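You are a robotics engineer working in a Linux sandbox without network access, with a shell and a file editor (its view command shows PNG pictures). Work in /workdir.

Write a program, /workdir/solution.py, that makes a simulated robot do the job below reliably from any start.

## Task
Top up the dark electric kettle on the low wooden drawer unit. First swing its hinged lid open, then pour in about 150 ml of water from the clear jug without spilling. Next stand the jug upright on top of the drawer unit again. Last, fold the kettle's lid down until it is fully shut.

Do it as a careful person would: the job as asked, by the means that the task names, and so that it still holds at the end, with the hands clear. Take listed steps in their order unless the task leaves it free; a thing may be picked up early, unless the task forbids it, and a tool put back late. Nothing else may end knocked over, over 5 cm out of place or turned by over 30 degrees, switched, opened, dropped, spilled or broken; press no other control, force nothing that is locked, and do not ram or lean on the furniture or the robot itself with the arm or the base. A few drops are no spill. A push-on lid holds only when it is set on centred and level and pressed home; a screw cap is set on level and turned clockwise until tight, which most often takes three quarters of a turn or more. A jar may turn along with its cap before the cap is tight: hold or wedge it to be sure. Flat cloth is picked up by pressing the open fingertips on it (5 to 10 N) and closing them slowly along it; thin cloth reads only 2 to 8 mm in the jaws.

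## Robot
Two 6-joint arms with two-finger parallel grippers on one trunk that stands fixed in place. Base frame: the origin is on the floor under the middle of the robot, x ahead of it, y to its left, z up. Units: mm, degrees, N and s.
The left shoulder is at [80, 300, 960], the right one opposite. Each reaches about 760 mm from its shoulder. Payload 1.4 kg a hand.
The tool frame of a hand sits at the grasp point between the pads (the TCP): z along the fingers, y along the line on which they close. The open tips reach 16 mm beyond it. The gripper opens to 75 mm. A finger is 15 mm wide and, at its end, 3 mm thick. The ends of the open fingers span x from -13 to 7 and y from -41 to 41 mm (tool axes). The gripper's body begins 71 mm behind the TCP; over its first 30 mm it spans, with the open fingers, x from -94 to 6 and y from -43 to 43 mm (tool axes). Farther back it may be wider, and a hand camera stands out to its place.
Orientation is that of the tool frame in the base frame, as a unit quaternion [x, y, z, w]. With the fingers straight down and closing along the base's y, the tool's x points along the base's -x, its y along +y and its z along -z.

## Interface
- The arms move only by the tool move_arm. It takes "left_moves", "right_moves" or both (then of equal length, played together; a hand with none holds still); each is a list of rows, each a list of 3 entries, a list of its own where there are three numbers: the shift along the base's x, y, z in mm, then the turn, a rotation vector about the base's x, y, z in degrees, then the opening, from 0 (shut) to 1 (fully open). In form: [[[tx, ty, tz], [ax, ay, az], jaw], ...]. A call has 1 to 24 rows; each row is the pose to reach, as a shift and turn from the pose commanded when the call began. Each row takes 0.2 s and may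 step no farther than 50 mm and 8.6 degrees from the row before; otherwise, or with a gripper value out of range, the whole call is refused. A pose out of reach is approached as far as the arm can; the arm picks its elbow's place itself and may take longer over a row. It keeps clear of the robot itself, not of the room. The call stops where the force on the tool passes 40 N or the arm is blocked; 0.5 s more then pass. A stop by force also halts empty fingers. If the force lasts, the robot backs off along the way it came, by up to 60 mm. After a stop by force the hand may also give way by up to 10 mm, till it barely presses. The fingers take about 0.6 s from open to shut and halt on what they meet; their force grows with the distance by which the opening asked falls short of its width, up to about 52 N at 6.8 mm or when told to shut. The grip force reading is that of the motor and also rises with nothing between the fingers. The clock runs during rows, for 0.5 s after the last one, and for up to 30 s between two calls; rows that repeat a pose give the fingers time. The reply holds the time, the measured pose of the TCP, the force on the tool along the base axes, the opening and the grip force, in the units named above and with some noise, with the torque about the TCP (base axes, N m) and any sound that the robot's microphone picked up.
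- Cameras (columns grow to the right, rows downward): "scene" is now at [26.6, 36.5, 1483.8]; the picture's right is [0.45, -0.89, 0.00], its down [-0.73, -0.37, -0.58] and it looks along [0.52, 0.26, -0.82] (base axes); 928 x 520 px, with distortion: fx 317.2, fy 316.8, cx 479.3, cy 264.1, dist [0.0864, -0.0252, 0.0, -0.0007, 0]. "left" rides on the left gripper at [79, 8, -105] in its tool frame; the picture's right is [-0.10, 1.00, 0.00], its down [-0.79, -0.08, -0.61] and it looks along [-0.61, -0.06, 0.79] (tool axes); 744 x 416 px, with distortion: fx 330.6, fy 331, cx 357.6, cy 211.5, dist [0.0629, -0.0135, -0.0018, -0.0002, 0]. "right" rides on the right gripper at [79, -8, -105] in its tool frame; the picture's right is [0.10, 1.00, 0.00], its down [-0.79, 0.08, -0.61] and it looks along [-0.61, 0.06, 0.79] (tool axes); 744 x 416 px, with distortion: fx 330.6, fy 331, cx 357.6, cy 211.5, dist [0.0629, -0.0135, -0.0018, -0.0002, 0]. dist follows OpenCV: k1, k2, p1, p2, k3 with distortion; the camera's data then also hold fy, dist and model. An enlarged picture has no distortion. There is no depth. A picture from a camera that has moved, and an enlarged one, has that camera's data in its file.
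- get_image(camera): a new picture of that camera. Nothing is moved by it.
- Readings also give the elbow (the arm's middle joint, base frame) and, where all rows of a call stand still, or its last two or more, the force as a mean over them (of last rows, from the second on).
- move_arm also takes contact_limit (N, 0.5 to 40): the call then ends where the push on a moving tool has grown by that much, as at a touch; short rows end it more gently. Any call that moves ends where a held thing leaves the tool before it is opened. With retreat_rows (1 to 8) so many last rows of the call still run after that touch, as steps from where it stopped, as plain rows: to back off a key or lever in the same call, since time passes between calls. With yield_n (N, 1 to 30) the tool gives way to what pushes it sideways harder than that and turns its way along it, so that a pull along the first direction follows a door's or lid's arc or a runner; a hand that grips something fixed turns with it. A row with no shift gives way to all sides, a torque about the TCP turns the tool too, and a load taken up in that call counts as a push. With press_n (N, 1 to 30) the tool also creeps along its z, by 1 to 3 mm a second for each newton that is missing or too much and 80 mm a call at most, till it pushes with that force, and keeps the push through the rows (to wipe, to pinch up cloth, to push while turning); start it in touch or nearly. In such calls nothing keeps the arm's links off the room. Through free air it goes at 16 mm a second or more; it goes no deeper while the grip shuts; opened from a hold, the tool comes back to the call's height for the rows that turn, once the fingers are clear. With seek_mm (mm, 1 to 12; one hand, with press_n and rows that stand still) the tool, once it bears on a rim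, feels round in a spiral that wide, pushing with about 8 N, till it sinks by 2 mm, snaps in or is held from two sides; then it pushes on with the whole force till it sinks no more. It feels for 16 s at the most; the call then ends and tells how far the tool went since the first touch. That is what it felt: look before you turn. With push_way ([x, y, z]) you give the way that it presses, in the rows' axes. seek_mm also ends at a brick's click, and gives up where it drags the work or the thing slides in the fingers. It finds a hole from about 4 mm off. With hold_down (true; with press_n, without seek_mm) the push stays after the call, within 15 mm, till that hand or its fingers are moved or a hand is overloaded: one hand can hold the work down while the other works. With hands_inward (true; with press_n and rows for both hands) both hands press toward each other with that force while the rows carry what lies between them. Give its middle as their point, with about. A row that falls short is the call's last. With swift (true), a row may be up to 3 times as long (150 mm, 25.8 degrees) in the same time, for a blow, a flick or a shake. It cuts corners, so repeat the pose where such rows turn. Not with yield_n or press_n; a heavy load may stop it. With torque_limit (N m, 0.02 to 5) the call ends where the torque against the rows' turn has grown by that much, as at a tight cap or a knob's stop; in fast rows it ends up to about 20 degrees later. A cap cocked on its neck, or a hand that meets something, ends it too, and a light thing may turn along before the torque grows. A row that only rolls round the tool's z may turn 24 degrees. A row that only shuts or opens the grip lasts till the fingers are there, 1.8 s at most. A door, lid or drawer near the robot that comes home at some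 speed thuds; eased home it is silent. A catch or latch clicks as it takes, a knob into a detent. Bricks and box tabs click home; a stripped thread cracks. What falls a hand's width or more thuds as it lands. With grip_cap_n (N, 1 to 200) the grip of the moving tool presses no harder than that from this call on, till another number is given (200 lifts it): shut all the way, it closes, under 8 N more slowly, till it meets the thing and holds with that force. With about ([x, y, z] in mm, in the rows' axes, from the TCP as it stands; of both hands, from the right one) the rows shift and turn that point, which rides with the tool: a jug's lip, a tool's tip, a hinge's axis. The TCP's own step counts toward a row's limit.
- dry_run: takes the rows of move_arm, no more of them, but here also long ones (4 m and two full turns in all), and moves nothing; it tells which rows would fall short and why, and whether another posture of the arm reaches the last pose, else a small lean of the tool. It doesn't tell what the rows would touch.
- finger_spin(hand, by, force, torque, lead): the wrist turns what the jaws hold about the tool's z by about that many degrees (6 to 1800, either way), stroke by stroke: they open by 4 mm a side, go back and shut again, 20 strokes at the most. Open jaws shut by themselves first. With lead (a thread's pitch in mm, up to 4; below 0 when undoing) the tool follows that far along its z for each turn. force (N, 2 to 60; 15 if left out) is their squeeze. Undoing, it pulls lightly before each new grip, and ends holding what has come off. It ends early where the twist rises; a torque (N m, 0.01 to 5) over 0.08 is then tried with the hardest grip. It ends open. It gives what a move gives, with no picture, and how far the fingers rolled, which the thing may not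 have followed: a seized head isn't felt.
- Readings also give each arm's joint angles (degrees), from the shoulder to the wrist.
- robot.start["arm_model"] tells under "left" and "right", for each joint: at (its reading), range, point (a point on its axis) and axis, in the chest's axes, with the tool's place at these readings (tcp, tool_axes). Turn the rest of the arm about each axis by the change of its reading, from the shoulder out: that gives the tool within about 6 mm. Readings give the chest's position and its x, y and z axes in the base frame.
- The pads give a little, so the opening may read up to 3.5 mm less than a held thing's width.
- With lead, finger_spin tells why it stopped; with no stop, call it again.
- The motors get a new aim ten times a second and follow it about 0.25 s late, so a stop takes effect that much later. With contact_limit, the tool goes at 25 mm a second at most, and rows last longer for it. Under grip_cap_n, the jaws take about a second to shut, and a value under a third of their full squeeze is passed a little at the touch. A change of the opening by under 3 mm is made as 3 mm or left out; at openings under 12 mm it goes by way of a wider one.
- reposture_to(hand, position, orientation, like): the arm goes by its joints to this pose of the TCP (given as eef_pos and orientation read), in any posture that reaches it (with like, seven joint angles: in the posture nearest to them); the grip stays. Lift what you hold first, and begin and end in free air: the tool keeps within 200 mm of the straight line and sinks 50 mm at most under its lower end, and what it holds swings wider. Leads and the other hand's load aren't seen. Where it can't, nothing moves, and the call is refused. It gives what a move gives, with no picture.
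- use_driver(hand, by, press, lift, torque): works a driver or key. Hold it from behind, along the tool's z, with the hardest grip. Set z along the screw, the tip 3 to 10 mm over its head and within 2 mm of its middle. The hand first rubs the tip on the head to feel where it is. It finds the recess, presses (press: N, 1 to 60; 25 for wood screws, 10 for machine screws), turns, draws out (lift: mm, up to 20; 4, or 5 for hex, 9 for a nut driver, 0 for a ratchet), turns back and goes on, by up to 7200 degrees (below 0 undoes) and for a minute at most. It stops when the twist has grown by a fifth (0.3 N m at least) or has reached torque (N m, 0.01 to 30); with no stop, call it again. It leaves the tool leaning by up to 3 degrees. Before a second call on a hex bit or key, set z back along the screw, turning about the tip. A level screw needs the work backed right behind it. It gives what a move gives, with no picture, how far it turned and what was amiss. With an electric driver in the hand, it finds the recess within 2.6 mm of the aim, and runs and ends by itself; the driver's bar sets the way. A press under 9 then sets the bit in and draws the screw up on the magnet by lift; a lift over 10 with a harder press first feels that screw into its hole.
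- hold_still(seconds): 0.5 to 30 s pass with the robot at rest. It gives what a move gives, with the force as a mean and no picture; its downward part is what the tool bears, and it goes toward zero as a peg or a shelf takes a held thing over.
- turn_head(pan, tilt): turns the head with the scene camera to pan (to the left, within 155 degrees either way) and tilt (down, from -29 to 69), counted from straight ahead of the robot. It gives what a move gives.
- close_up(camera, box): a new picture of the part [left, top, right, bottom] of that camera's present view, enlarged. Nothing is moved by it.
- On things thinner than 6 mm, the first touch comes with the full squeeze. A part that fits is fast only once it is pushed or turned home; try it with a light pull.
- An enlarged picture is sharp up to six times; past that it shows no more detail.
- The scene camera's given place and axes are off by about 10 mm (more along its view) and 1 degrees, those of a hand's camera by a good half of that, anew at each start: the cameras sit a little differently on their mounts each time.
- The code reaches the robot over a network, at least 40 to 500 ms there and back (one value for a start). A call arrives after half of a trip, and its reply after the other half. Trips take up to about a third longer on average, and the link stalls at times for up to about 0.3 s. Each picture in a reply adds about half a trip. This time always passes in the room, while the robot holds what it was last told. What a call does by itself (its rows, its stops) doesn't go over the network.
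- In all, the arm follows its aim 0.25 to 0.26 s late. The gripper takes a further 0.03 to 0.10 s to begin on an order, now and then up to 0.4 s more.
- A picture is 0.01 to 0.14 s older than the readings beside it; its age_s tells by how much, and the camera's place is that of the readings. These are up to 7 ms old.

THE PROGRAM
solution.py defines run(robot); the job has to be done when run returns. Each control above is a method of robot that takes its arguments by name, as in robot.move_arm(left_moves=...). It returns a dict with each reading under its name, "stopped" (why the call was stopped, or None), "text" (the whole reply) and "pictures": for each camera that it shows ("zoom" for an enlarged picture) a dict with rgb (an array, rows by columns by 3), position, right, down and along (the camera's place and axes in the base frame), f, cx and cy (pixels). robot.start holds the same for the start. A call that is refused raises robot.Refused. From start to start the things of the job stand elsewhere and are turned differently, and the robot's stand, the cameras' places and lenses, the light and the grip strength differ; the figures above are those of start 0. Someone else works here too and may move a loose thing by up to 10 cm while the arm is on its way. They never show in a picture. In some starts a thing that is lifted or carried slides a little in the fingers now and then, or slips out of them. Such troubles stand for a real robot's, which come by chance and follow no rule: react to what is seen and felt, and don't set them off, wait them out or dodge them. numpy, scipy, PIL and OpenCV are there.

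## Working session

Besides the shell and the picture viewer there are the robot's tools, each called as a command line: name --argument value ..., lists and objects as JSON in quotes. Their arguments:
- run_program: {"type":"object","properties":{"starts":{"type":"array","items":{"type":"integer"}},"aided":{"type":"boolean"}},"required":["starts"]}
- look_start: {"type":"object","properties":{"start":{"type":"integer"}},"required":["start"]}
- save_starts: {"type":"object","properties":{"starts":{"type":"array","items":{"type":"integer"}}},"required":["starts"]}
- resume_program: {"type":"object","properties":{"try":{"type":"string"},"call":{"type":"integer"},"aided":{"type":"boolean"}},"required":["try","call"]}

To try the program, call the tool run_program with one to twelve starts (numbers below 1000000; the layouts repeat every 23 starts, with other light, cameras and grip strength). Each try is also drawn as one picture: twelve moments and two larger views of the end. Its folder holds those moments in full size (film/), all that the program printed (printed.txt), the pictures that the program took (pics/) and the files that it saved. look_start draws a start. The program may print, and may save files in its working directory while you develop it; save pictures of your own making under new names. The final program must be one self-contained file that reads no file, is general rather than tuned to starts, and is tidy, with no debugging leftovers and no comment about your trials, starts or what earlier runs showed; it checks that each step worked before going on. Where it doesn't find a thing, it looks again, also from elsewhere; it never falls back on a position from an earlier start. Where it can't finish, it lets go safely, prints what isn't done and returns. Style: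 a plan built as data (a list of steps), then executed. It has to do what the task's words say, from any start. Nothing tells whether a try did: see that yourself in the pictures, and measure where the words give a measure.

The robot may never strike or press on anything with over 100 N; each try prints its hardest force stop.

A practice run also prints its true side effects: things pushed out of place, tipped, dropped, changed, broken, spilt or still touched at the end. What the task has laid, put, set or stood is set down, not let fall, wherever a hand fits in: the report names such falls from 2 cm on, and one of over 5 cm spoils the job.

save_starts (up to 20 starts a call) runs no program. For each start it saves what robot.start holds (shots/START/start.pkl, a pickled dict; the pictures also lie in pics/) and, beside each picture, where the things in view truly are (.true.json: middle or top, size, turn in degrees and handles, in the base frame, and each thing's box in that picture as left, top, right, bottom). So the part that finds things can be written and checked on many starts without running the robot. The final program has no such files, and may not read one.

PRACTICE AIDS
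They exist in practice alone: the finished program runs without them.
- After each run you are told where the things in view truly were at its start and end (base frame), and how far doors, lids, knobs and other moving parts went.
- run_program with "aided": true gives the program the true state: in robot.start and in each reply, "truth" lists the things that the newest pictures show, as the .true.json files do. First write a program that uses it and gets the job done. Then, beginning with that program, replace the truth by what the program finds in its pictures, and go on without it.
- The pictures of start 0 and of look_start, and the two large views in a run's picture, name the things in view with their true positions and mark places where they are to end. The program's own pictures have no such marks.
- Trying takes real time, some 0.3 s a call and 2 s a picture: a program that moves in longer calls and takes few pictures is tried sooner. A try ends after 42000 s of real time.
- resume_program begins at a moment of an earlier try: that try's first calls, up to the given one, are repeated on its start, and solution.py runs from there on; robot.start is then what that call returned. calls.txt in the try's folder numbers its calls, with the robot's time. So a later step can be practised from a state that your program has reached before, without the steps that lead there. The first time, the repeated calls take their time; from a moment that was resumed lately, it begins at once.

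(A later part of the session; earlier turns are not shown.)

View /workdir/pics/m0.png

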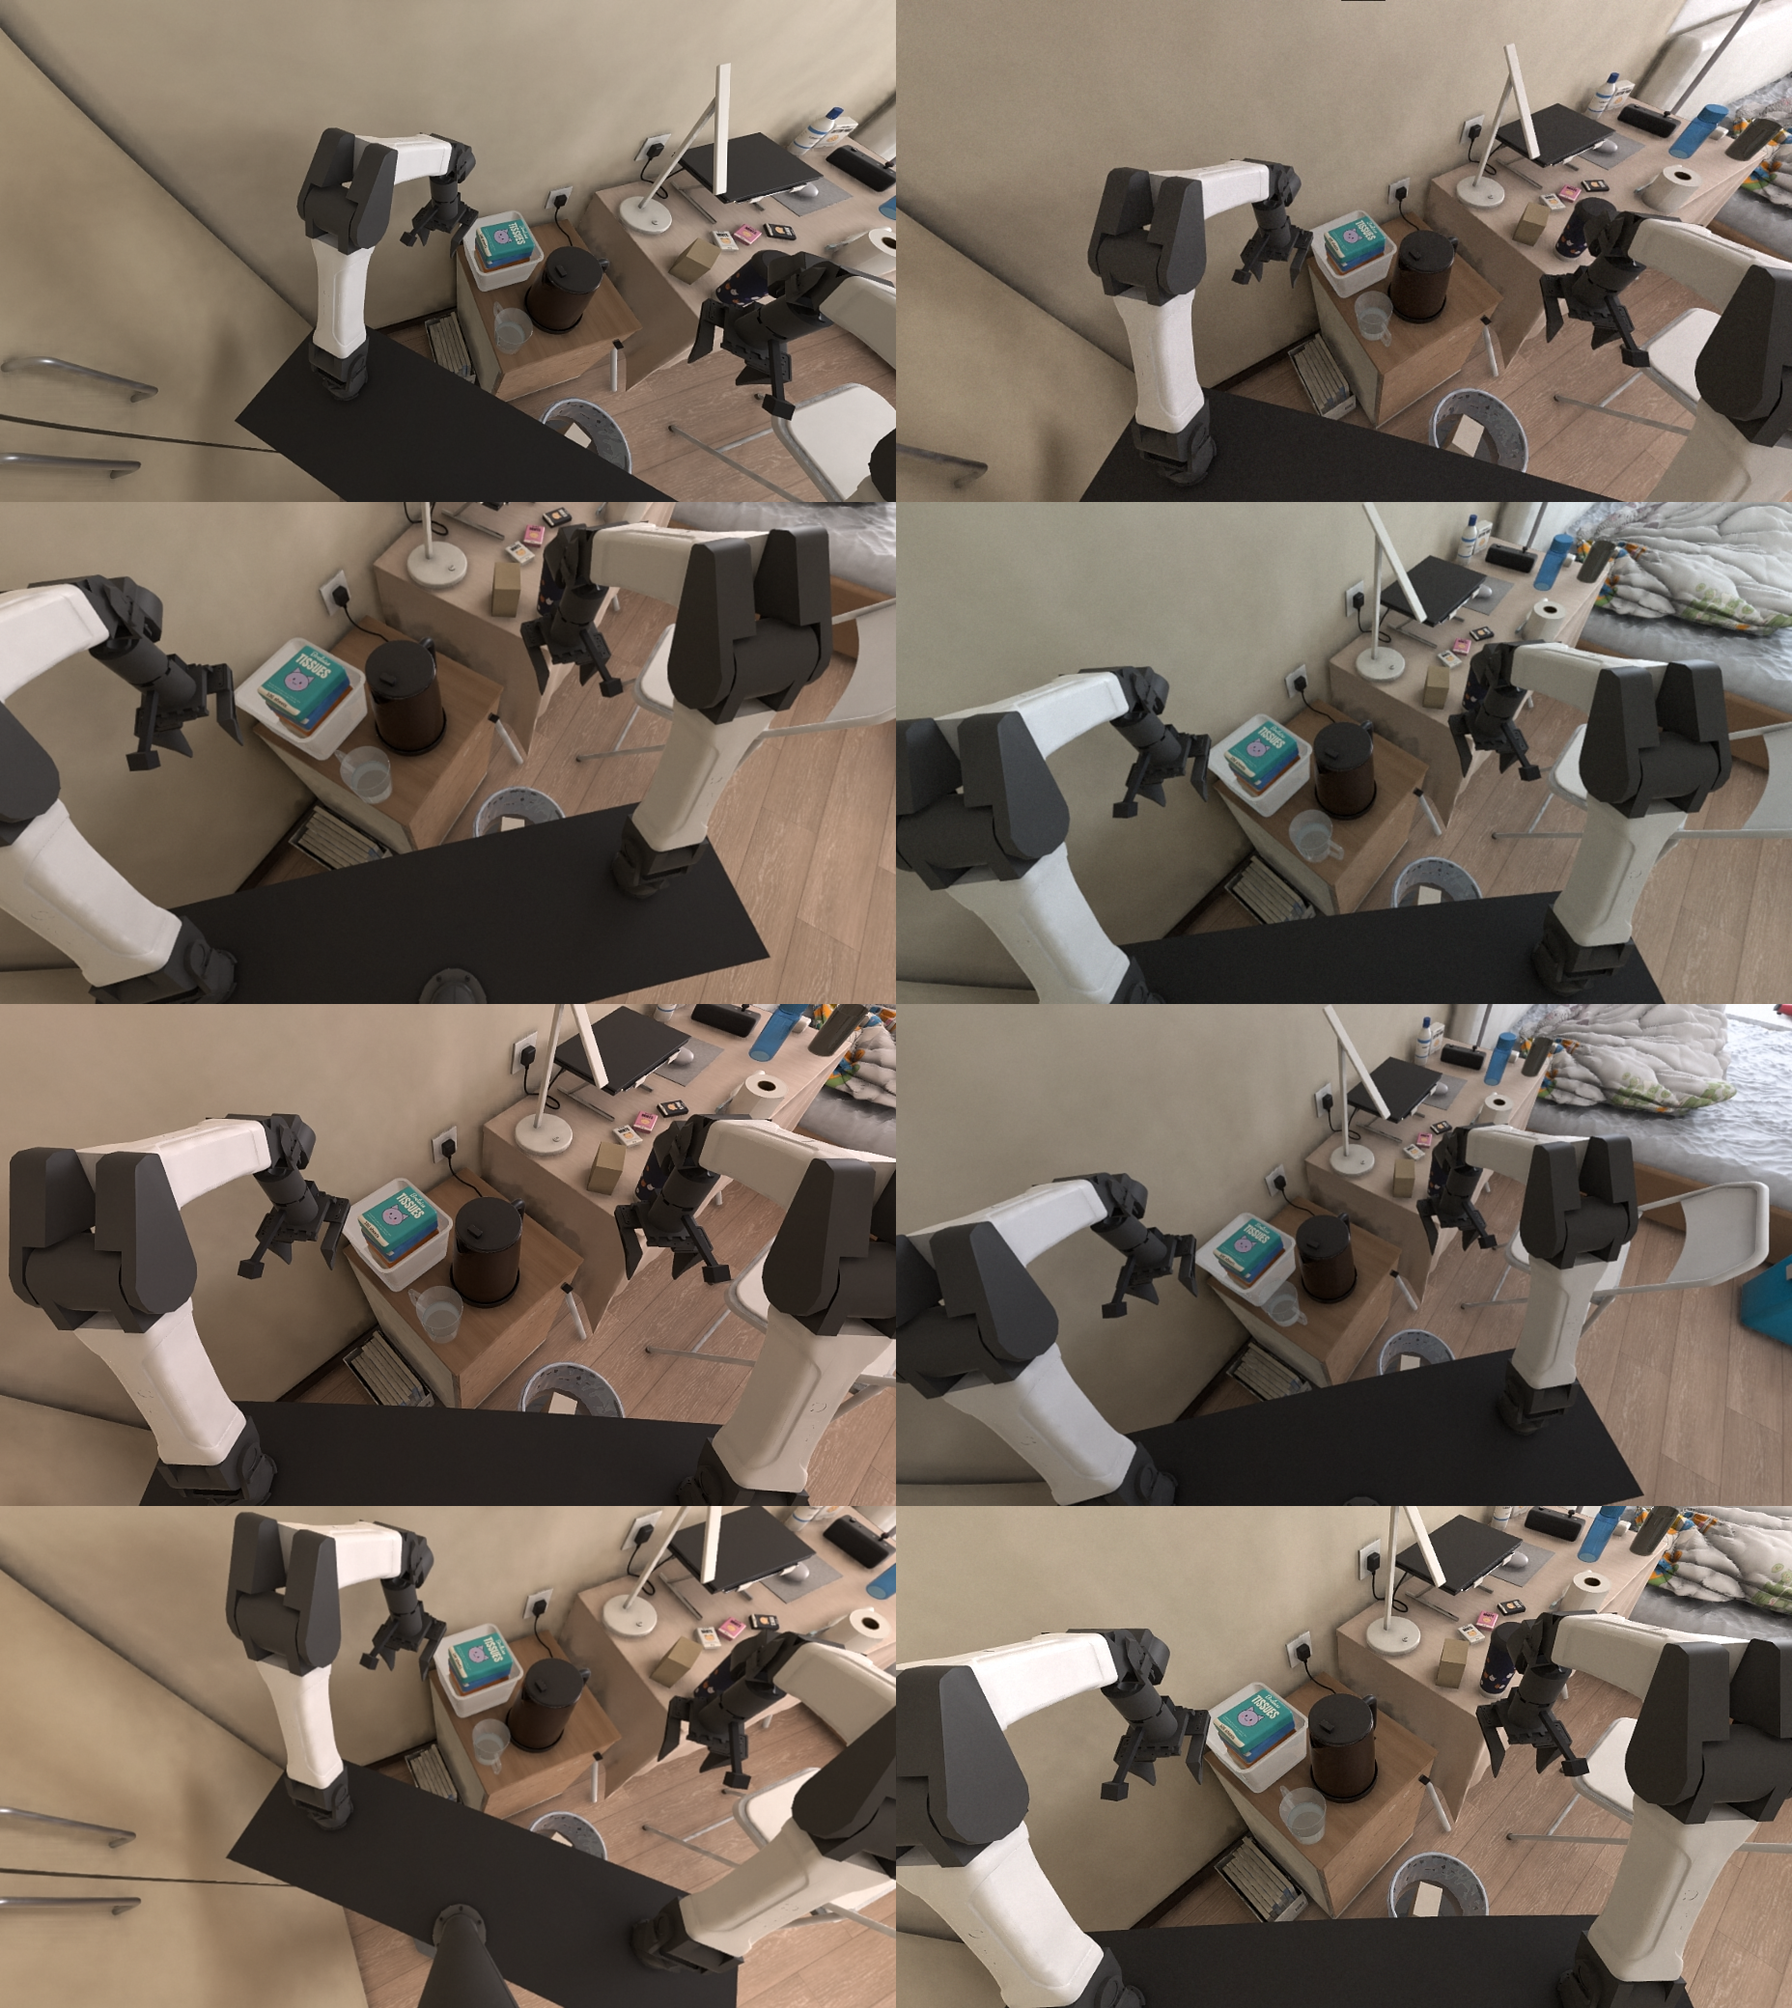

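```bash
cd /workdir; cat > solution.py <<'E'
import numpy as np, pickle
def proj(p,X):
    d=np.asarray(X,float)-p['position']
    x,y,z=d@p['right'],d@p['down'],d@p['along']
    return p['cx']+p['f']*x/z,p['cy']+p['f']*y/z
def run(robot):
    T={t['name']:t for t in robot.start['truth']} if isinstance(robot.start['truth'],list) else robot.start['truth']
    print(robot.start['truth'])
    r=robot.turn_head(pan=0,tilt=58)
    print(r['text'], r.keys(), r['pictures'].keys())
    p=robot.get_image(camera='scene')['pictures']['scene']
    for n,h in (('electric kettle',70),('kettle lid',45),('water jug',45)):
        u,v=proj(p,T[n]['centre'])
        r=robot.close_up(camera='scene',box=[int(u-h*1.3),int(v-h),int(u+h*1.3),int(v+h)])
        z=r['pictures']['zoom']
        print(r['text'],{k:(v if k!='rgb' else v.shape) for k,v in z.items()})
    for c in ('left','right'):
        r=robot.close_up(camera=c,box=[0,0,372,208] if c=='left' else [372,100,744,416])
        z=r['pictures']['zoom']
        print(r['text'],{k:(v if k!='rgb' else v.shape) for k,v in z.items()})
    print([m for m in dir(robot) if not m.startswith('_')])
E
```

```text
(no output)
```

run_program --starts '[0,3]' --aided true

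```text
start 0: the program ran to its end; ended at 2 s after 7 calls; force stops 0; side effects: none; picture: runs/003_start0/film.png
truly, at the start (base frame, mm): kettle lid middle [533.0, -17.0, 830.0], turned to -0.0 degrees (shut 0.0, open 85.0); water jug middle [382.0, 80.0, 660.0], turned 54.0 degrees; electric kettle middle [551.0, -32.0, 719.0], turned -40.0 degrees; pedestal top top [607.0, 49.0, 600.0], turned -45.0 degrees; tissue pack middle [590.0, 187.0, 761.0], turned -137.0 degrees; tissue pack middle [590.0, 187.0, 726.0], turned -133.0 degrees; tissue pack middle [590.0, 187.0, 691.0], turned -137.0 degrees; tissue pack middle [590.0, 187.0, 656.0], turned -133.0 degrees; cup lid middle [700.0, -403.0, 894.0], turned -135.0 degrees; clear tub middle [598.0, 202.0, 670.0], turned -135.0 degrees; takeaway cup middle [700.0, -403.0, 805.0], turned -135.0 degrees; tissue pack middle [590.0, 187.0, 621.0], turned -137.0 degrees; small card box middle [757.0, -304.0, 767.0], turned -105.0 degrees; pedestal key middle [550.0, -234.0, 538.0], turned -135.0 degrees; pedestal lock middle [565.0, -222.0, 538.0], turned to 90.0 degrees (shut 0.0, open 90.0); kettle switch middle [617.0, -88.0, 639.0], turned to 0.0 degrees (shut 0.0, open 14.0)
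truly, at the end (base frame, mm): kettle lid middle [533.0, -17.0, 830.0], turned to -0.0 degrees (shut 0.0, open 85.0); water jug middle [382.0, 80.0, 660.0], turned 54.0 degrees; electric kettle middle [551.0, -32.0, 719.0], turned -40.0 degrees; pedestal top top [607.0, 49.0, 600.0], turned -45.0 degrees; tissue pack middle [590.0, 187.0, 761.0], turned -137.0 degrees; tissue pack middle [590.0, 187.0, 726.0], turned -133.0 degrees; tissue pack middle [590.0, 187.0, 691.0], turned -137.0 degrees; tissue pack middle [590.0, 187.0, 656.0], turned -133.0 degrees; cup lid middle [700.0, -403.0, 894.0], turned -135.0 degrees; clear tub middle [598.0, 202.0, 670.0], turned -135.0 degrees; takeaway cup middle [700.0, -403.0, 805.0], turned -135.0 degrees; tissue pack middle [590.0, 187.0, 621.0], turned -137.0 degrees; small card box middle [757.0, -304.0, 767.0], turned -105.0 degrees; pedestal key middle [550.0, -234.0, 538.0], turned -135.0 degrees; pedestal lock middle [565.0, -222.0, 538.0], turned to 90.0 degrees (shut 0.0, open 90.0); kettle switch middle [617.0, -88.0, 639.0], turned to 0.0 degrees (shut 0.0, open 14.0)
truly, parts that move: kettle lid turns from 0 (shut) to 85 (open) degrees: -0 at the start, -0 to -0 on the way, -0 at the end; pedestal lock turns from 0 (shut) to 90 (open) degrees: 90 at the start, 90 to 90 on the way, 90 at the end; kettle switch turns from 0 (shut) to 14 (open) degrees: 0 at the start, 0 to 0 on the way, 0 at the end
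t angles: [0.0, 26.7, 0.0, 93.2, 59.8, 89.6, -0.3]
left_elbow: [199.1, 300.1, 1196.2]
right_eef_pos: [396.6, -303.6, 884.2]
right_orientation: [0.001, 1.0, -0.004, 0.0]
right_force: [-0.1, 0.1, -0.6]
right_ft_torque: [0.02, -0.03, -0.01]
right_width: 75.1
right_grip_force: 0.0
right_joint angles: [-0.4, 26.8, 0.0, 93.4, 59.8, 90.4, -0.3]
right_elbow: [198.9, -300.9, 1196.0]
chest position: [-0.1, 0.0, 959.9]
chest axes: [[1.0, 0.0, 0.0], [0.0, 1.0, 0.0], [0.0, 0.0, 1.0]]
head pan, tilt: [0.1, 58.0] dict_keys(['stopped', 'text', 'clock', 'left_eef_pos', 'left_orientation', 'left_force', 'left_ft_torque', 'left_width', 'left_grip_force', 'left_joint angles', 'left_elbow', 'right_eef_pos', 'right_orientation', 'right_force', 'right_ft_torque', 'right_width', 'right_grip_force', 'right_joint angles', 'right_elbow', 'chest position', 'chest axes', 'head pan, tilt', 'truth', 'pictures']) dict_keys([])
3.72 times; it has an f, cx and cy of its own {'position': array([3.1000e+01, 1.0000e-01, 1.4792e+03]), 'right': array([ 0.0013, -1.    ,  0.    ]), 'down': array([-0.8479, -0.0011, -0.5302]), 'along': array([ 5.302e-01,  7.000e-04, -8.479e-01]), 'f': 1178.6, 'cx': 424.8, 'cy': 307.3, 'age_s': 0.025, 'rgb': (518, 928, 3)}
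5.78 times; it has an f, cx and cy of its own {'position': array([3.1000e+01, 1.0000e-01, 1.4792e+03]), 'right': array([ 0.0013, -1.    ,  0.    ]), 'down': array([-0.8479, -0.0011, -0.5302]), 'along': array([ 5.302e-01,  7.000e-04, -8.479e-01]), 'f': 1832.8, 'cx': 428.3, 'cy': 443.8, 'age_s': 0.043, 'rgb': (518, 928, 3)}
5.79 times; it has an f, cx and cy of its own {'position': array([3.1000e+01, 1.0000e-01, 1.4792e+03]), 'right': array([ 0.0013, -1.    ,  0.    ]), 'down': array([-0.8479, -0.0011, -0.5302]), 'along': array([ 5.302e-01,  7.000e-04, -8.479e-01]), 'f': 1837.7, 'cx': 629.1, 'cy': -22.4, 'age_s': 0.027, 'rgb': (518, 928, 3)}
2.05 times; it has an f, cx and cy of its own {'position': array([317.9, 308. , 990.5]), 'right': array([ 0.1047,  0.9944, -0.0055]), 'down': array([ 0.7833, -0.0791,  0.6166]), 'along': array([ 0.6129, -0.0688, -0.7872]), 'f': 678.2, 'cx': 705.7, 'cy': 422.3, 'age_s': 0.016, 'rgb': (417, 744, 3)}
1.34 times; it has an f, cx and cy of its own {'position': array([ 318.3, -310.1,  989.6]), 'right': array([-0.0962,  0.9953, -0.0059]), 'down': array([0.7874, 0.0797, 0.6113]), 'along': array([ 0.6089,  0.0541, -0.7914]), 'f': 443.2, 'cx': 249.6, 'cy': 147.9, 'age_s': 0.033, 'rgb': (417, 744, 3)}
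['Refused', 'start']

start 3: the program ran to its end; ended at 3 s after 7 calls; force stops 0; side effects: none; picture: runs/003_start3/film.png
truly, at the start (base frame, mm): kettle lid middle [533.0, -17.0, 830.0], turned to -0.0 degrees (shut 0.0, open 85.0); water jug middle [367.0, 57.0, 660.0], turned -127.0 degrees; electric kettle middle [551.0, -32.0, 719.0], turned -40.0 degrees; pedestal top top [607.0, 49.0, 600.0], turned -45.0 degrees; tissue pack middle [590.0, 187.0, 761.0], turned -137.0 degrees; tissue pack middle [590.0, 187.0, 726.0], turned -133.0 degrees; tissue pack middle [590.0, 187.0, 691.0], turned -137.0 degrees; tissue pack middle [590.0, 187.0, 656.0], turned -133.0 degrees; cup lid middle [700.0, -403.0, 894.0], turned -135.0 degrees; clear tub middle [598.0, 202.0, 670.0], turned -135.0 degrees; takeaway cup middle [700.0, -403.0, 805.0], turned -135.0 degrees; tissue pack middle [590.0, 187.0, 621.0], turned -137.0 degrees; small card box middle [757.0, -304.0, 767.0], turned -105.0 degrees; pedestal key middle [550.0, -234.0, 538.0], turned -135.0 degrees; kettle switch middle [617.0, -88.0, 639.0], turned to 0.0 degrees (shut 0.0, open 14.0); pedestal lock middle [565.0, -222.0, 538.0], turned to 90.0 degrees (shut 0.0, open 90.0)
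truly, at the end (base frame, mm): kettle lid middle [533.0, -17.0, 830.0], turned to -0.0 degrees (shut 0.0, open 85.0); water jug middle [367.0, 57.0, 660.0], turned -127.0 degrees; electric kettle middle [551.0, -32.0, 719.0], turned -40.0 degrees; pedestal top top [607.0, 49.0, 600.0], turned -45.0 degrees; tissue pack middle [590.0, 187.0, 761.0], turned -137.0 degrees; tissue pack middle [590.0, 187.0, 726.0], turned -133.0 degrees; tissue pack middle [590.0, 187.0, 691.0], turned -137.0 degrees; tissue pack middle [590.0, 187.0, 656.0], turned -133.0 degrees; cup lid middle [700.0, -403.0, 894.0], turned -135.0 degrees; clear tub middle [598.0, 202.0, 670.0], turned -135.0 degrees; takeaway cup middle [700.0, -403.0, 805.0], turned -135.0 degrees; tissue pack middle [590.0, 187.0, 621.0], turned -137.0 degrees; small card box middle [757.0, -304.0, 767.0], turned -105.0 degrees; pedestal key middle [550.0, -234.0, 538.0], turned -135.0 degrees; kettle switch middle [617.0, -88.0, 639.0], turned to 0.0 degrees (shut 0.0, open 14.0); pedestal lock middle [565.0, -222.0, 538.0], turned to 90.0 degrees (shut 0.0, open 90.0)
truly, parts that move: kettle lid turns from 0 (shut) to 85 (open) degrees: -0 at the start, -0 to -0 on the way, -0 at the end; kettle switch turns from 0 (shut) to 14 (open) degrees: 0 at the start, 0 to 0 on the way, 0 at the end; pedestal lock turns from 0 (shut) to 90 (open) degrees: 90 at the start, 90 to 90 on the way, 90 at the end
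6.7, 0.0, 93.2, 59.9, 89.6, -0.2]
left_elbow: [198.8, 299.9, 1196.0]
right_eef_pos: [397.2, -297.3, 884.5]
right_orientation: [-0.005, 1.0, 0.003, 0.001]
right_force: [-0.5, 0.0, -0.9]
right_ft_torque: [0.0, 0.01, -0.02]
right_width: 75.1
right_grip_force: 0.1
right_joint angles: [0.3, 26.7, 0.0, 93.4, 59.8, 89.7, -0.2]
right_elbow: [199.1, -298.9, 1196.1]
chest position: [0.0, -0.0, 960.1]
chest axes: [[1.0, 0.0, 0.0], [0.0, 1.0, 0.0], [0.0, 0.0, 1.0]]
head pan, tilt: [0.1, 58.0] dict_keys(['stopped', 'text', 'clock', 'left_eef_pos', 'left_orientation', 'left_force', 'left_ft_torque', 'left_width', 'left_grip_force', 'left_joint angles', 'left_elbow', 'right_eef_pos', 'right_orientation', 'right_force', 'right_ft_torque', 'right_width', 'right_grip_force', 'right_joint angles', 'right_elbow', 'chest position', 'chest axes', 'head pan, tilt', 'truth', 'pictures']) dict_keys([])
3.71 times; it has an f, cx and cy of its own {'position': array([3.0900e+01, 1.0000e-01, 1.4791e+03]), 'right': array([ 0.001, -1.   ,  0.   ]), 'down': array([-8.482e-01, -8.000e-04, -5.296e-01]), 'along': array([ 5.296e-01,  5.000e-04, -8.482e-01]), 'f': 1349.5, 'cx': 417.4, 'cy': 318.4, 'age_s': 0.083, 'rgb': (518, 928, 3)}
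5.77 times; it has an f, cx and cy of its own {'position': array([3.0900e+01, 1.0000e-01, 1.4791e+03]), 'right': array([ 0.001, -1.   ,  0.   ]), 'down': array([-8.482e-01, -8.000e-04, -5.296e-01]), 'along': array([ 5.296e-01,  5.000e-04, -8.482e-01]), 'f': 2099.4, 'cx': 422.5, 'cy': 472.5, 'age_s': 0.107, 'rgb': (518, 928, 3)}
5.80 times; it has an f, cx and cy of its own {'position': array([3.0900e+01, 1.0000e-01, 1.4791e+03]), 'right': array([ 0.001, -1.   ,  0.   ]), 'down': array([-8.482e-01, -8.000e-04, -5.296e-01]), 'along': array([ 5.296e-01,  5.000e-04, -8.482e-01]), 'f': 2108.7, 'cx': 600.8, 'cy': -97.6, 'age_s': 0.108, 'rgb': (518, 928, 3)}
2.05 times; it has an f, cx and cy of its own {'position': array([318. , 307. , 990.4]), 'right': array([ 0.1046,  0.9945, -0.0059]), 'down': array([ 0.7833, -0.0787,  0.6166]), 'along': array([ 0.6128, -0.0691, -0.7872]), 'f': 678.2, 'cx': 705.7, 'cy': 422.3, 'age_s': 0.089, 'rgb': (417, 744, 3)}
1.34 times; it has an f, cx and cy of its own {'position': array([ 318.2, -305.9,  989.6]), 'right': array([-0.1071,  0.9942,  0.0051]), 'down': array([0.7847, 0.0814, 0.6145]), 'along': array([ 0.6105,  0.0698, -0.7889]), 'f': 443.2, 'cx': 249.6, 'cy': 147.9, 'age_s': 0.106, 'rgb': (417, 744, 3)}
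['Refused', 'start']
```

```bash
cd /workdir; ls runs/003_start0 runs/003_start0/pics; cat runs/003_start0/calls.txt; head -c 600 runs/003_start0/printed.txt; cat > mont.py <<'E'
import sys
from PIL import Image
out=sys.argv[1]; cols=int(sys.argv[2]); fs=sys.argv[3:]
ims=[Image.open(f).convert('RGB') for f in fs]
w=max(i.width for i in ims);h=max(i.height for i in ims)
rows=(len(ims)+cols-1)//cols
W=Image.new('RGB',(w*cols,h*rows))
for k,i in enumerate(ims): W.paste(i,((k%cols)*w,(k//cols)*h))
W.save(out)
E
python3 mont.py pics/a.png 2 $(ls runs/003_start0/pics/*zoom*.png | head -3) $(ls runs/003_start3/pics/*zoom*.png | head -3)
```

```text
runs/003_start0:
calls.txt
film
film.png
pics
printed.txt
solution.py

runs/003_start0/pics:
000_left.json
000_left.png
000_right.json
000_right.png
000_scene.json
000_scene.png
002_scene.json
002_scene.png
003_zoom.json
003_zoom.png
004_zoom.json
004_zoom.png
005_zoom.json
005_zoom.png
006_zoom.json
006_zoom.png
007_zoom.json
007_zoom.png
1 1.4 s turn_head
2 1.5 s get_image
3 1.6 s close_up
4 1.8 s close_up
5 1.9 s close_up
6 2.1 s close_up
7 2.2 s close_up
[{'name': 'kettle lid', 'centre': [533.0, -17.0, 830.0], 'handles': [[501.0, 10.0, 843.0]], 'moves': 'turns', 'axis': [0.64, 0.77, 0.0], 'pivot': [584.0, -60.0, 829.0], 'now': -0.0, 'shut_open': [0.0, 85.0]}, {'name': 'water jug', 'centre': [382.0, 80.0, 660.0], 'size': [142.0, 98.0, 120.0], 'yaw': 54.0, 'tilt': 0, 'foot_top_z': [600.0, 720.0]}, {'name': 'electric kettle', 'centre': [551.0, -32.0, 719.0], 'size': [224.0, 160.0, 205.0], 'yaw': -40.0, 'tilt': 0, 'foot_top_z': [617.0, 822.0], 'handles': [[624.0, -94.0, 737.0]]}, {'name': 'pedestal top', 'top': [607.0, 49.0, 600.0], 'size': [400.0
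```

View /workdir/pics/a.png

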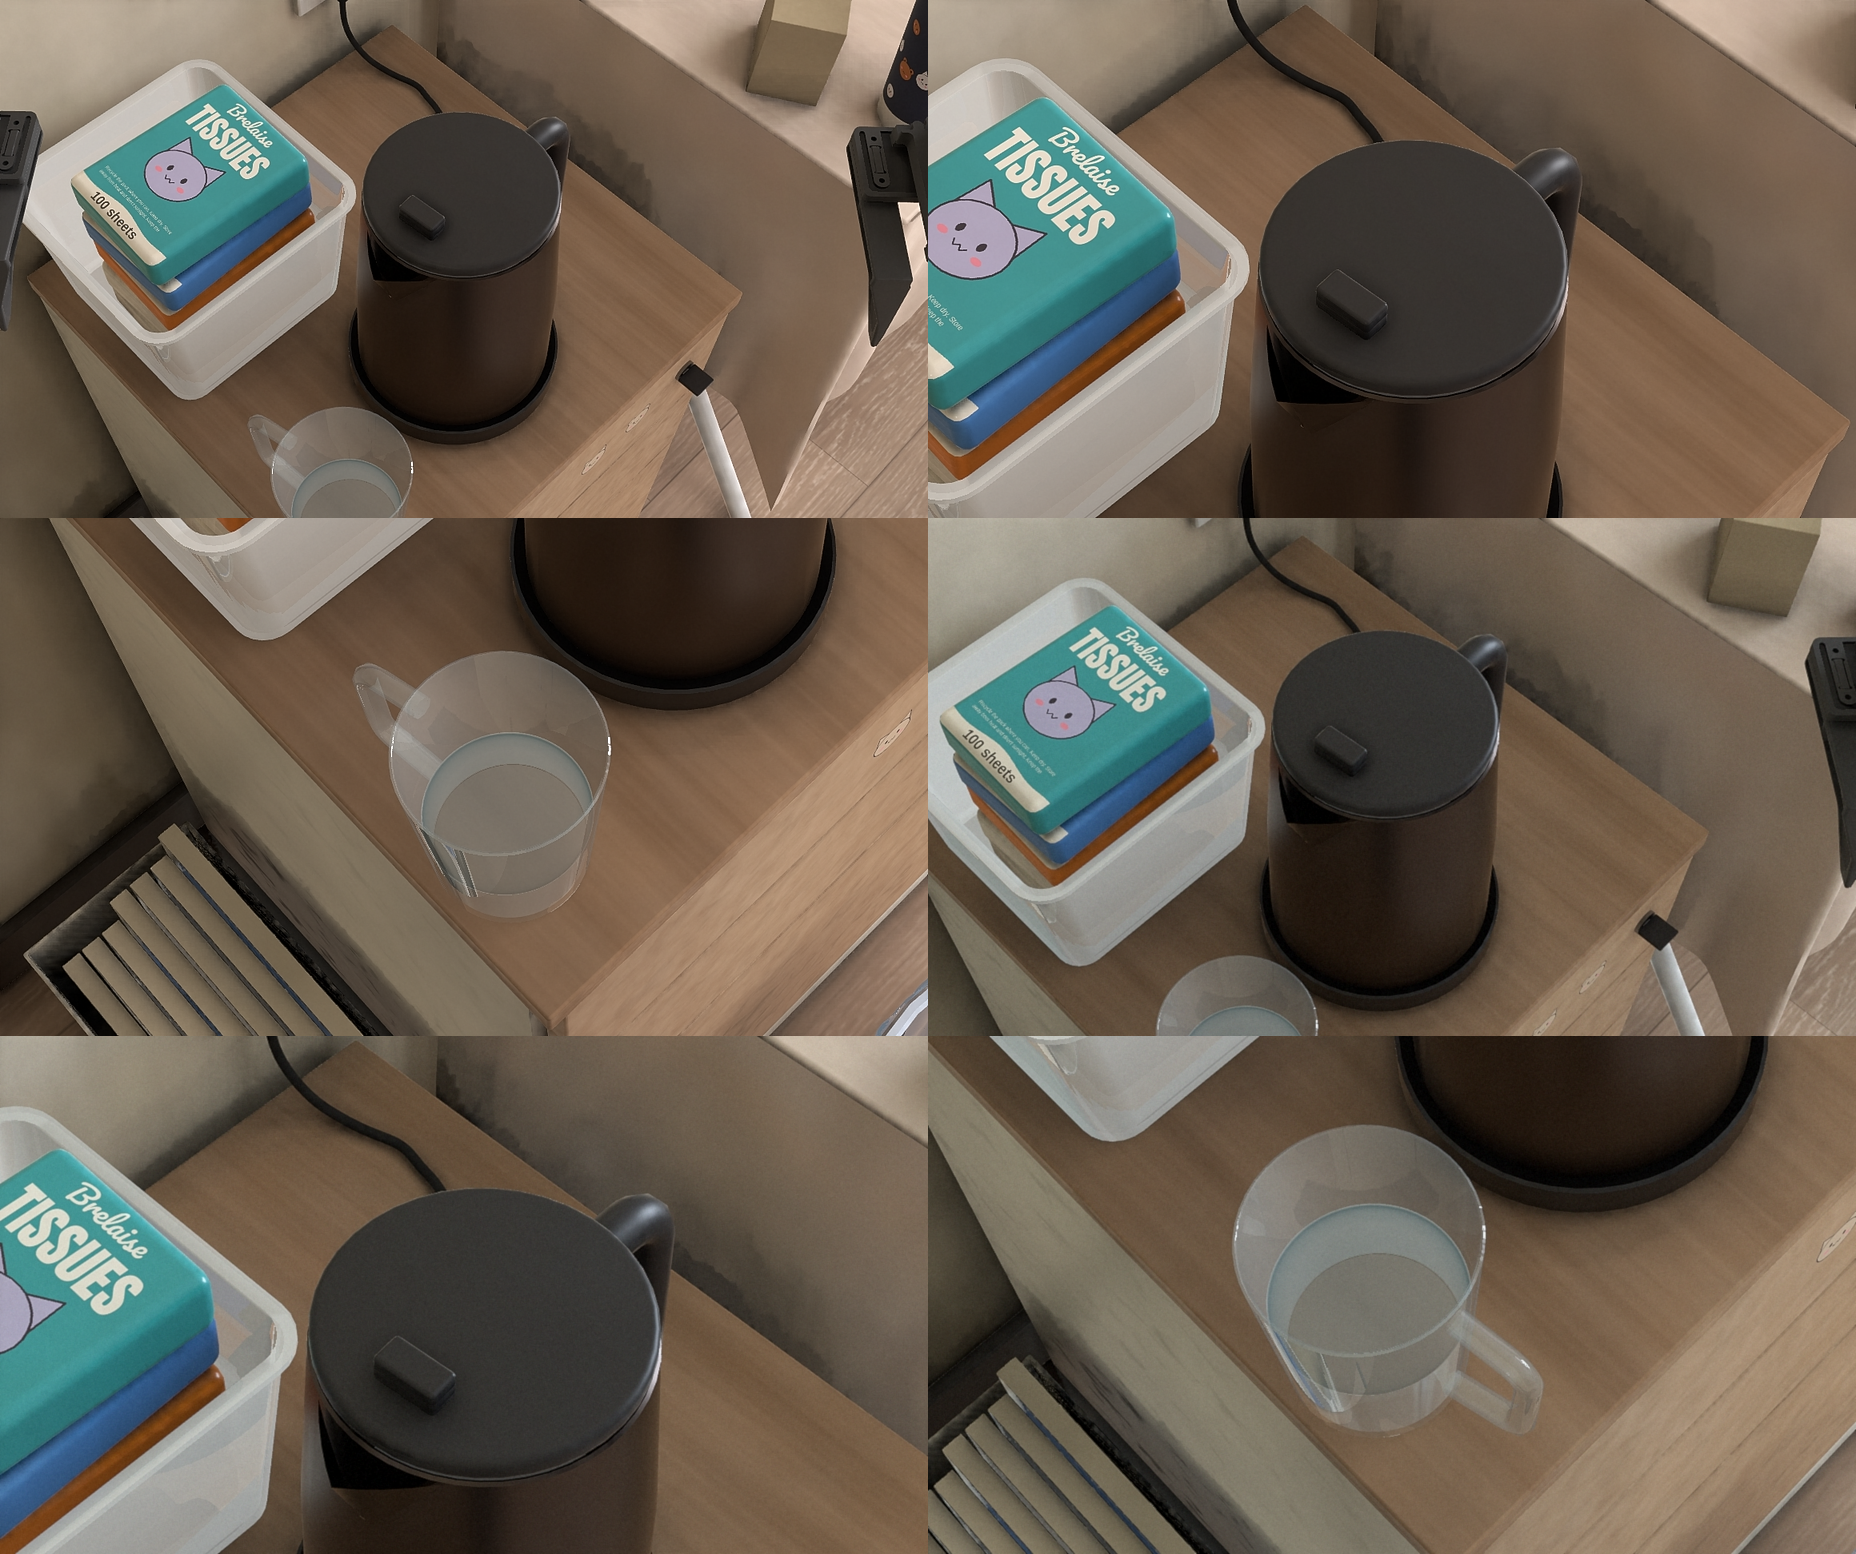

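```bash
cd /workdir; cat > kin.py <<'E'
import numpy as np, pickle
from scipy.spatial.transform import Rotation as Rot
def rv(v): return Rot.from_rotvec(np.radians(v)).as_matrix()
def unit(v):
    v=np.asarray(v,float); return v/np.linalg.norm(v)
def hd(a): return np.array([np.cos(np.radians(a)),np.sin(np.radians(a)),0.])
Z=np.array([0,0,1.])
def axrot(a,t):
    c,s=np.cos(t),np.sin(t);x,y,z=a;C=1-c
    return np.array([[c+x*x*C,x*y*C-z*s,x*z*C+y*s],[y*x*C+z*s,c+y*y*C,y*z*C-x*s],[z*x*C-y*s,z*y*C+x*s,c+z*z*C]])
class Arm:
    def __init__(s,start,side):
        m=start['arm_model'][side]; c=np.array(start['chest position'])
        s.idx=[i for i in range(7) if np.linalg.norm(m['axis'][i])>0.5]
        s.at=np.array(m['at'])[s.idx]; s.rng=np.array(m['range'])[s.idx]
        s.pt=np.array(m['point'])[s.idx]+c; s.ax=np.array([unit(m['axis'][i]) for i in s.idx])
        s.tcp=np.array(m['tcp'])+c; s.R0=np.array(m['tool_axes']).T
    def fk(s,q):
        R=np.eye(3);t=np.zeros(3);P=[];A=[]
        for i in range(6):
            P.append(R@s.pt[i]+t);A.append(R@s.ax[i])
            Ri=axrot(s.ax[i],np.radians(q[i]-s.at[i]))
            t=t+R@(s.pt[i]-Ri@s.pt[i]);R=R@Ri
        return R@s.tcp+t,R@s.R0,np.array(P),np.array(A)
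    def ik(s,p,R,q=None,it=60):
        q=s.at.copy() if q is None else np.array(q,float)
        for k in range(it):
            p0,R0,P,A=s.fk(q)
            e=np.r_[p-p0,200*Rot.from_matrix(R@R0.T).as_rotvec()]
            if np.linalg.norm(e)<0.05:break
            J=np.vstack([np.cross(A,p0-P).T,200*A.T])
            d=np.degrees(np.linalg.solve(J.T@J+25*np.eye(6),J.T@e))
            d*=min(1,15/np.abs(d).max())
            q=np.clip(q+d,s.rng[:,0],s.rng[:,1])
        return q,np.linalg.norm(e)
def frame(z,x):
    z=unit(z);x=unit(np.asarray(x,float)-z*(z@x));return np.c_[x,np.cross(z,x),z]
E
python3 - <<'E'
from kin import *
np.set_printoptions(precision=0,suppress=True)
st=pickle.load(open('shots/0/start.pkl','rb'))
A={s:Arm(st,s) for s in('left','right')}
# handle grasp: tool x toward jug axis; pitch = lean of fingers toward the jug (0 = straight down); side = lean about handle dir
for name,c,yaw in (('s0',(382,80),54),('s3',(367,57),-127),('s20',(490,105),-129),('s7',(431,117),40),('s16',(354,45),-134),('s15',(357,42),45),('far45',(490,110),45)):
  h=hd(yaw);ax=np.r_[c,0]-22*h
  p=ax+84*h+Z*670
  for side in A:
    out=[]
    for flip in (1,-1):
     for pitch in (-30,-15,0,15,30,45,60):
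      z=-Z*np.cos(np.radians(pitch))-h*np.sin(np.radians(pitch))
      x=flip*(-h*np.cos(np.radians(pitch))+Z*np.sin(np.radians(pitch)))
      R=frame(z,x)
      best=min((A[side].ik(p,R,np.r_[A[side].at[:5],j6]) for j6 in(-80,0,80)),key=lambda r:r[1])
      if best[1]<1: out.append((flip,pitch,best[0]))
    print(name,side)
    for o in out:print('    ',*o)
E
```

```text
s0 left
     1 -30 [ 32.  55. 102.  21. 120.  85.]
     1 -15 [ 25.  55. 100.  22. 105.  79.]
     1 0 [19. 58. 96. 27. 90. 73.]
     1 15 [14. 64. 87. 35. 76. 67.]
     1 30 [ 9. 73. 75. 47. 63. 60.]
     1 45 [ 6. 86. 56. 64. 52. 51.]
     -1 -30 [ 43.  64.  96.  24. 120. -82.]
     -1 -15 [ 38.  58. 100.  22. 105. -88.]
     -1 0 [ 32.  55. 101.  24.  90. -94.]
     -1 15 [  25.   56.   98.   29.   75. -101.]
     -1 30 [  19.   60.   91.   39.   61. -109.]
s0 right
     1 -30 [50. 72. 67. 12. 88. -4.]
s3 left
     1 -30 [ 41.  55. 101.  21.  60. -86.]
     1 -15 [ 47.  55. 100.  22.  75. -79.]
     1 0 [ 53.  58.  95.  27.  90. -74.]
     1 15 [ 59.  64.  87.  35. 104. -67.]
     1 30 [ 63.  73.  75.  47. 117. -60.]
     1 45 [ 66.  86.  56.  64. 128. -52.]
     -1 -30 [30. 64. 95. 25. 60. 82.]
     -1 -15 [ 35.  58. 100.  23.  75.  88.]
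     -1 0 [ 41.  56. 100.  24.  90.  94.]
     -1 15 [ 47.  56.  98.  29. 105. 101.]
     -1 30 [ 54.  60.  91.  39. 119. 109.]
s3 right
     -1 -15 [49. 83. 44. 68. 91. -3.]
     -1 0 [49. 65. 79. 36. 90. -4.]
     -1 15 [ 49.  55. 101.   9.  89.  -4.]
     -1 30 [ 48.  50. 119. -19.  88.  -4.]
     -1 45 [ 48.  53. 132. -49.  86.  -4.]
     -1 60 [ 47.  63. 138. -81.  85.  -3.]
s20 left
     1 -30 [  26.   70.   68.   50.   61. -104.]
     1 -15 [ 32.  66.  75.  41.  75. -97.]
     1 0 [ 37.  66.  77.  37.  90. -92.]
     1 15 [ 43.  69.  75.  37. 105. -86.]
     1 30 [ 47.  75.  69.  41. 120. -81.]
     1 45 [ 50.  84.  58.  49. 134. -74.]
     1 60 [ 52. 101.  33.  68. 147. -65.]
     -1 -30 [18. 85. 47. 60. 62. 66.]
     -1 -15 [22. 74. 63. 47. 76. 72.]
     -1 0 [27. 68. 72. 40. 90. 78.]
     -1 15 [ 32.  65.  77.  36. 105.  83.]
     -1 30 [ 37.  66.  77.  36. 120.  88.]
     -1 45 [ 43.  70.  73.  41. 135.  95.]
     -1 60 [ 47.  78.  63.  53. 149. 106.]
s20 right
     -1 15 [42. 78. 49. 38. 88. -8.]
     -1 30 [42. 66. 80.  5. 85. -8.]
     -1 45 [ 41.  62.  98. -25.  83.  -7.]
     -1 60 [ 40.  66. 108. -54.  80.  -6.]
s7 left
     1 -30 [ 24.  57.  97.  12. 117.  61.]
     1 -15 [ 19.  61.  87.  25. 103.  58.]
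     1 0 [14. 68. 73. 40. 90. 54.]
     1 15 [10. 80. 51. 59. 79. 49.]
     -1 -30 [  34.   62.  101.    8.  119. -108.]
     -1 -15 [  29.   59.   98.   18.  104. -111.]
     -1 0 [  24.   60.   91.   30.   90. -116.]
s7 right
s16 left
     1 -30 [ 43.  55. 101.  24.  60. -91.]
     1 -15 [ 50.  54. 102.  23.  75. -84.]
     1 0 [ 56.  56.  99.  25.  90. -78.]
     1 15 [ 62.  62.  92.  31. 104. -71.]
     1 30 [ 67.  70.  82.  41. 117. -64.]
     1 45 [ 70.  81.  66.  56. 129. -55.]
     1 60 [ 72.  99.  39.  80. 140. -43.]
     -1 -30 [32. 65. 93. 28. 61. 77.]
     -1 -15 [37. 59. 99. 24. 75. 83.]
     -1 0 [ 44.  55. 102.  23.  90.  90.]
     -1 15 [ 50.  55. 100.  27. 105.  96.]
     -1 30 [ 56.  58.  95.  34. 119. 104.]
     -1 45 [ 62.  65.  86.  47. 132. 115.]
s16 right
     -1 -15 [49. 77. 56. 61. 89.  3.]
     -1 0 [50. 62. 86. 33. 90.  4.]
     -1 15 [ 50.  52. 107.   6.  91.   4.]
     -1 30 [ 51.  48. 124. -22.  92.   4.]
     -1 45 [ 51.  52. 136. -53.  94.   4.]
     -1 60 [ 52.  64. 141. -85.  95.   3.]
s15 left
     1 -30 [ 39.  55. 101.  20. 120.  83.]
     1 -15 [ 32.  55.  99.  22. 105.  77.]
     1 0 [26. 59. 93. 28. 90. 71.]
     1 15 [21. 65. 84. 37. 76. 65.]
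     1 30 [17. 75. 70. 50. 64. 58.]
     1 45 [14. 89. 48. 70. 53. 49.]
     -1 -30 [ 50.  64.  96.  23. 120. -85.]
     -1 -15 [ 44.  58. 100.  22. 105. -91.]
     -1 0 [ 38.  56. 100.  25.  90. -97.]
     -1 15 [  32.   57.   96.   31.   75. -103.]
     -1 30 [  26.   61.   88.   42.   62. -112.]
s15 right
     1 -30 [49. 63. 86.  1. 92.  3.]
     1 -15 [49. 74. 58. 33. 91.  3.]
far45 left
     1 -30 [ 22.  67.  75.  25. 117.  64.]
     1 -15 [ 17.  71.  63.  38. 103.  61.]
     1 0 [13. 82. 42. 56. 90. 58.]
     -1 -30 [  31.   70.   80.   22.  119. -106.]
     -1 -15 [  27.   68.   76.   31.  104. -109.]
     -1 0 [  22.   70.   68.   42.   90. -113.]
far45 right
```

```bash
cd /workdir; cat > lib0.py <<'E'
import numpy as np, pickle, time
from scipy.spatial.transform import Rotation as Rot
np.set_printoptions(precision=1,suppress=True,linewidth=200)
def rv(v): return Rot.from_rotvec(np.radians(v)).as_matrix()
def rvec(R): return np.degrees(Rot.from_matrix(R).as_rotvec())
def unit(v):
    v=np.asarray(v,float); return v/np.linalg.norm(v)
def hd(a): return np.array([np.cos(np.radians(a)),np.sin(np.radians(a)),0.])
Z=np.array([0,0,1.])
def frame(z,x):
    z=unit(z);x=unit(np.asarray(x,float)-z*(z@x));return np.c_[x,np.cross(z,x),z]
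def proj(p,X):
    d=np.asarray(X,float)-p['position']
    x,y,z=d@p['right'],d@p['down'],d@p['along']
    return p['cx']+p['f']*x/z,p['cy']+p['f']*y/z
class Rb:
    def __init__(s,robot):
        s.r=robot;s.last=robot.start;s.jaw={'left':1.,'right':1.};s.T={}
        s.take(robot.start)
        s.scene=robot.start['pictures'].get('scene')
    def take(s,r):
        if 'left_eef_pos' in r: s.last=r
        for t in r.get('truth',[]) or []: s.T[t['name']]=t
        return r
    def pose(s,h): return np.array(s.last[h+'_eef_pos']),Rot.from_quat(s.last[h+'_orientation']).as_matrix()
    def say(s,h,tag=''):
        r=s.last
        l=s.T.get('kettle lid',{})
        print(f"{tag} t={r['clock']} {h} p={r[h+'_eef_pos']} F={r[h+'_force']} M={r[h+'_ft_torque']} w={r[h+'_width']} g={r[h+'_grip_force']} q={np.round(r[h+'_joint angles'])} stop={r['stopped']} lid={l.get('now')} K={s.T.get('electric kettle',{}).get('centre')} J={[s.T.get('water jug',{}).get(k) for k in('centre','yaw','tilt')]}",[x for x in r['text'].split('\n') if 'ound' in x or 'heard' in x])
    def path(s,h,poses,jaw=None,**kw):
        p0,R0=s.pose(h)
        if jaw is not None: s.jaw[h]=jaw
        while poses:
            part,poses=poses[:24],poses[24:]
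            rows=[[list(map(float,p-p0)),list(map(float,rvec(R@R0.T))),float(s.jaw[h])] for p,R in part]
            r=s.take(s.r.move_arm(**{h+'_moves':rows},**kw))
            p0,R0=part[-1]
            if r['stopped']: break
        return r
    def goto(s,h,p=None,R=None,jaw=None,step=30,turn=6,**kw):
        p0,R0=s.pose(h)
        p=p0 if p is None else np.asarray(p,float);R=R0 if R is None else R
        w=rvec(R@R0.T)
        n=int(max(1,np.ceil(np.linalg.norm(p-p0)/step),np.ceil(np.linalg.norm(w)/turn)))
        return s.path(h,[(p0+(p-p0)*k/n,rv(w*k/n)@R0) for k in range(1,n+1)],jaw,**kw)
    def zoom(s,X,mm=130):
        p=s.scene;u,v=proj(p,X);hh=mm*p['f']/np.linalg.norm(np.asarray(X)-p['position'])
        return s.take(s.r.close_up(camera='scene',box=[int(u-hh*1.78),int(v-hh),int(u+hh*1.78),int(v+hh)]))['pictures']['zoom']
    def head(s,pan,tilt):
        s.take(s.r.turn_head(pan=pan,tilt=tilt));s.scene=s.take(s.r.get_image(camera='scene'))['pictures']['scene']
E
cat > e1.py <<'E'
def run(robot):
    b=Rb(robot);b.head(0,55)
    L=b.T['kettle lid'];kn=np.array(L['handles'][0]);pv=np.array(L['pivot']);ax=unit(L['axis'])
    d=np.cross(ax,Z)
    print(d)
    th=np.radians(35)
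    R=frame(-Z*np.cos(th)+d*np.sin(th),-d)
    h='left'
    b.goto(h,b.pose(h)[0]+[0,0,70]);b.say(h)
    r=b.goto(h,kn+Z*70-d*20,R,jaw=0.8);b.say(h);print(r['text'],r['pictures'].keys())
    b.goto(h,kn+Z*70-d*20,R);b.say(h)
    b.zoom(kn)
    b.goto(h,kn+Z*35,R);b.say(h)
    b.goto(h,kn+Z*35,R);b.say(h)
    b.zoom(kn)
    r=b.goto(h,kn-Z*10,R,step=4,contact_limit=6);b.say(h,'touch');print(r['text'])
    b.zoom(kn)
    b.goto(h,b.pose(h)[0]+Z*2,R);b.say(h)
    b.goto(h,jaw=0,grip_cap_n=25);b.say(h,'grip')
    b.zoom(kn)
    p0=b.pose(h)[0]
    for a in (3,6,10,15,20,25,30,35):
        b.goto(h,pv+rv(ax*a)@(p0-pv),R,step=5);b.say(h,a)
    b.zoom(kn)
    b.goto(h,jaw=0.8);b.say(h)
    b.goto(h,b.pose(h)[0]-d*50+Z*30);b.say(h)
    b.take(robot.hold_still(seconds=2));b.zoom(kn);b.say(h)
E
cat lib0.py e1.py > solution.py
```

```text
(no output)
```

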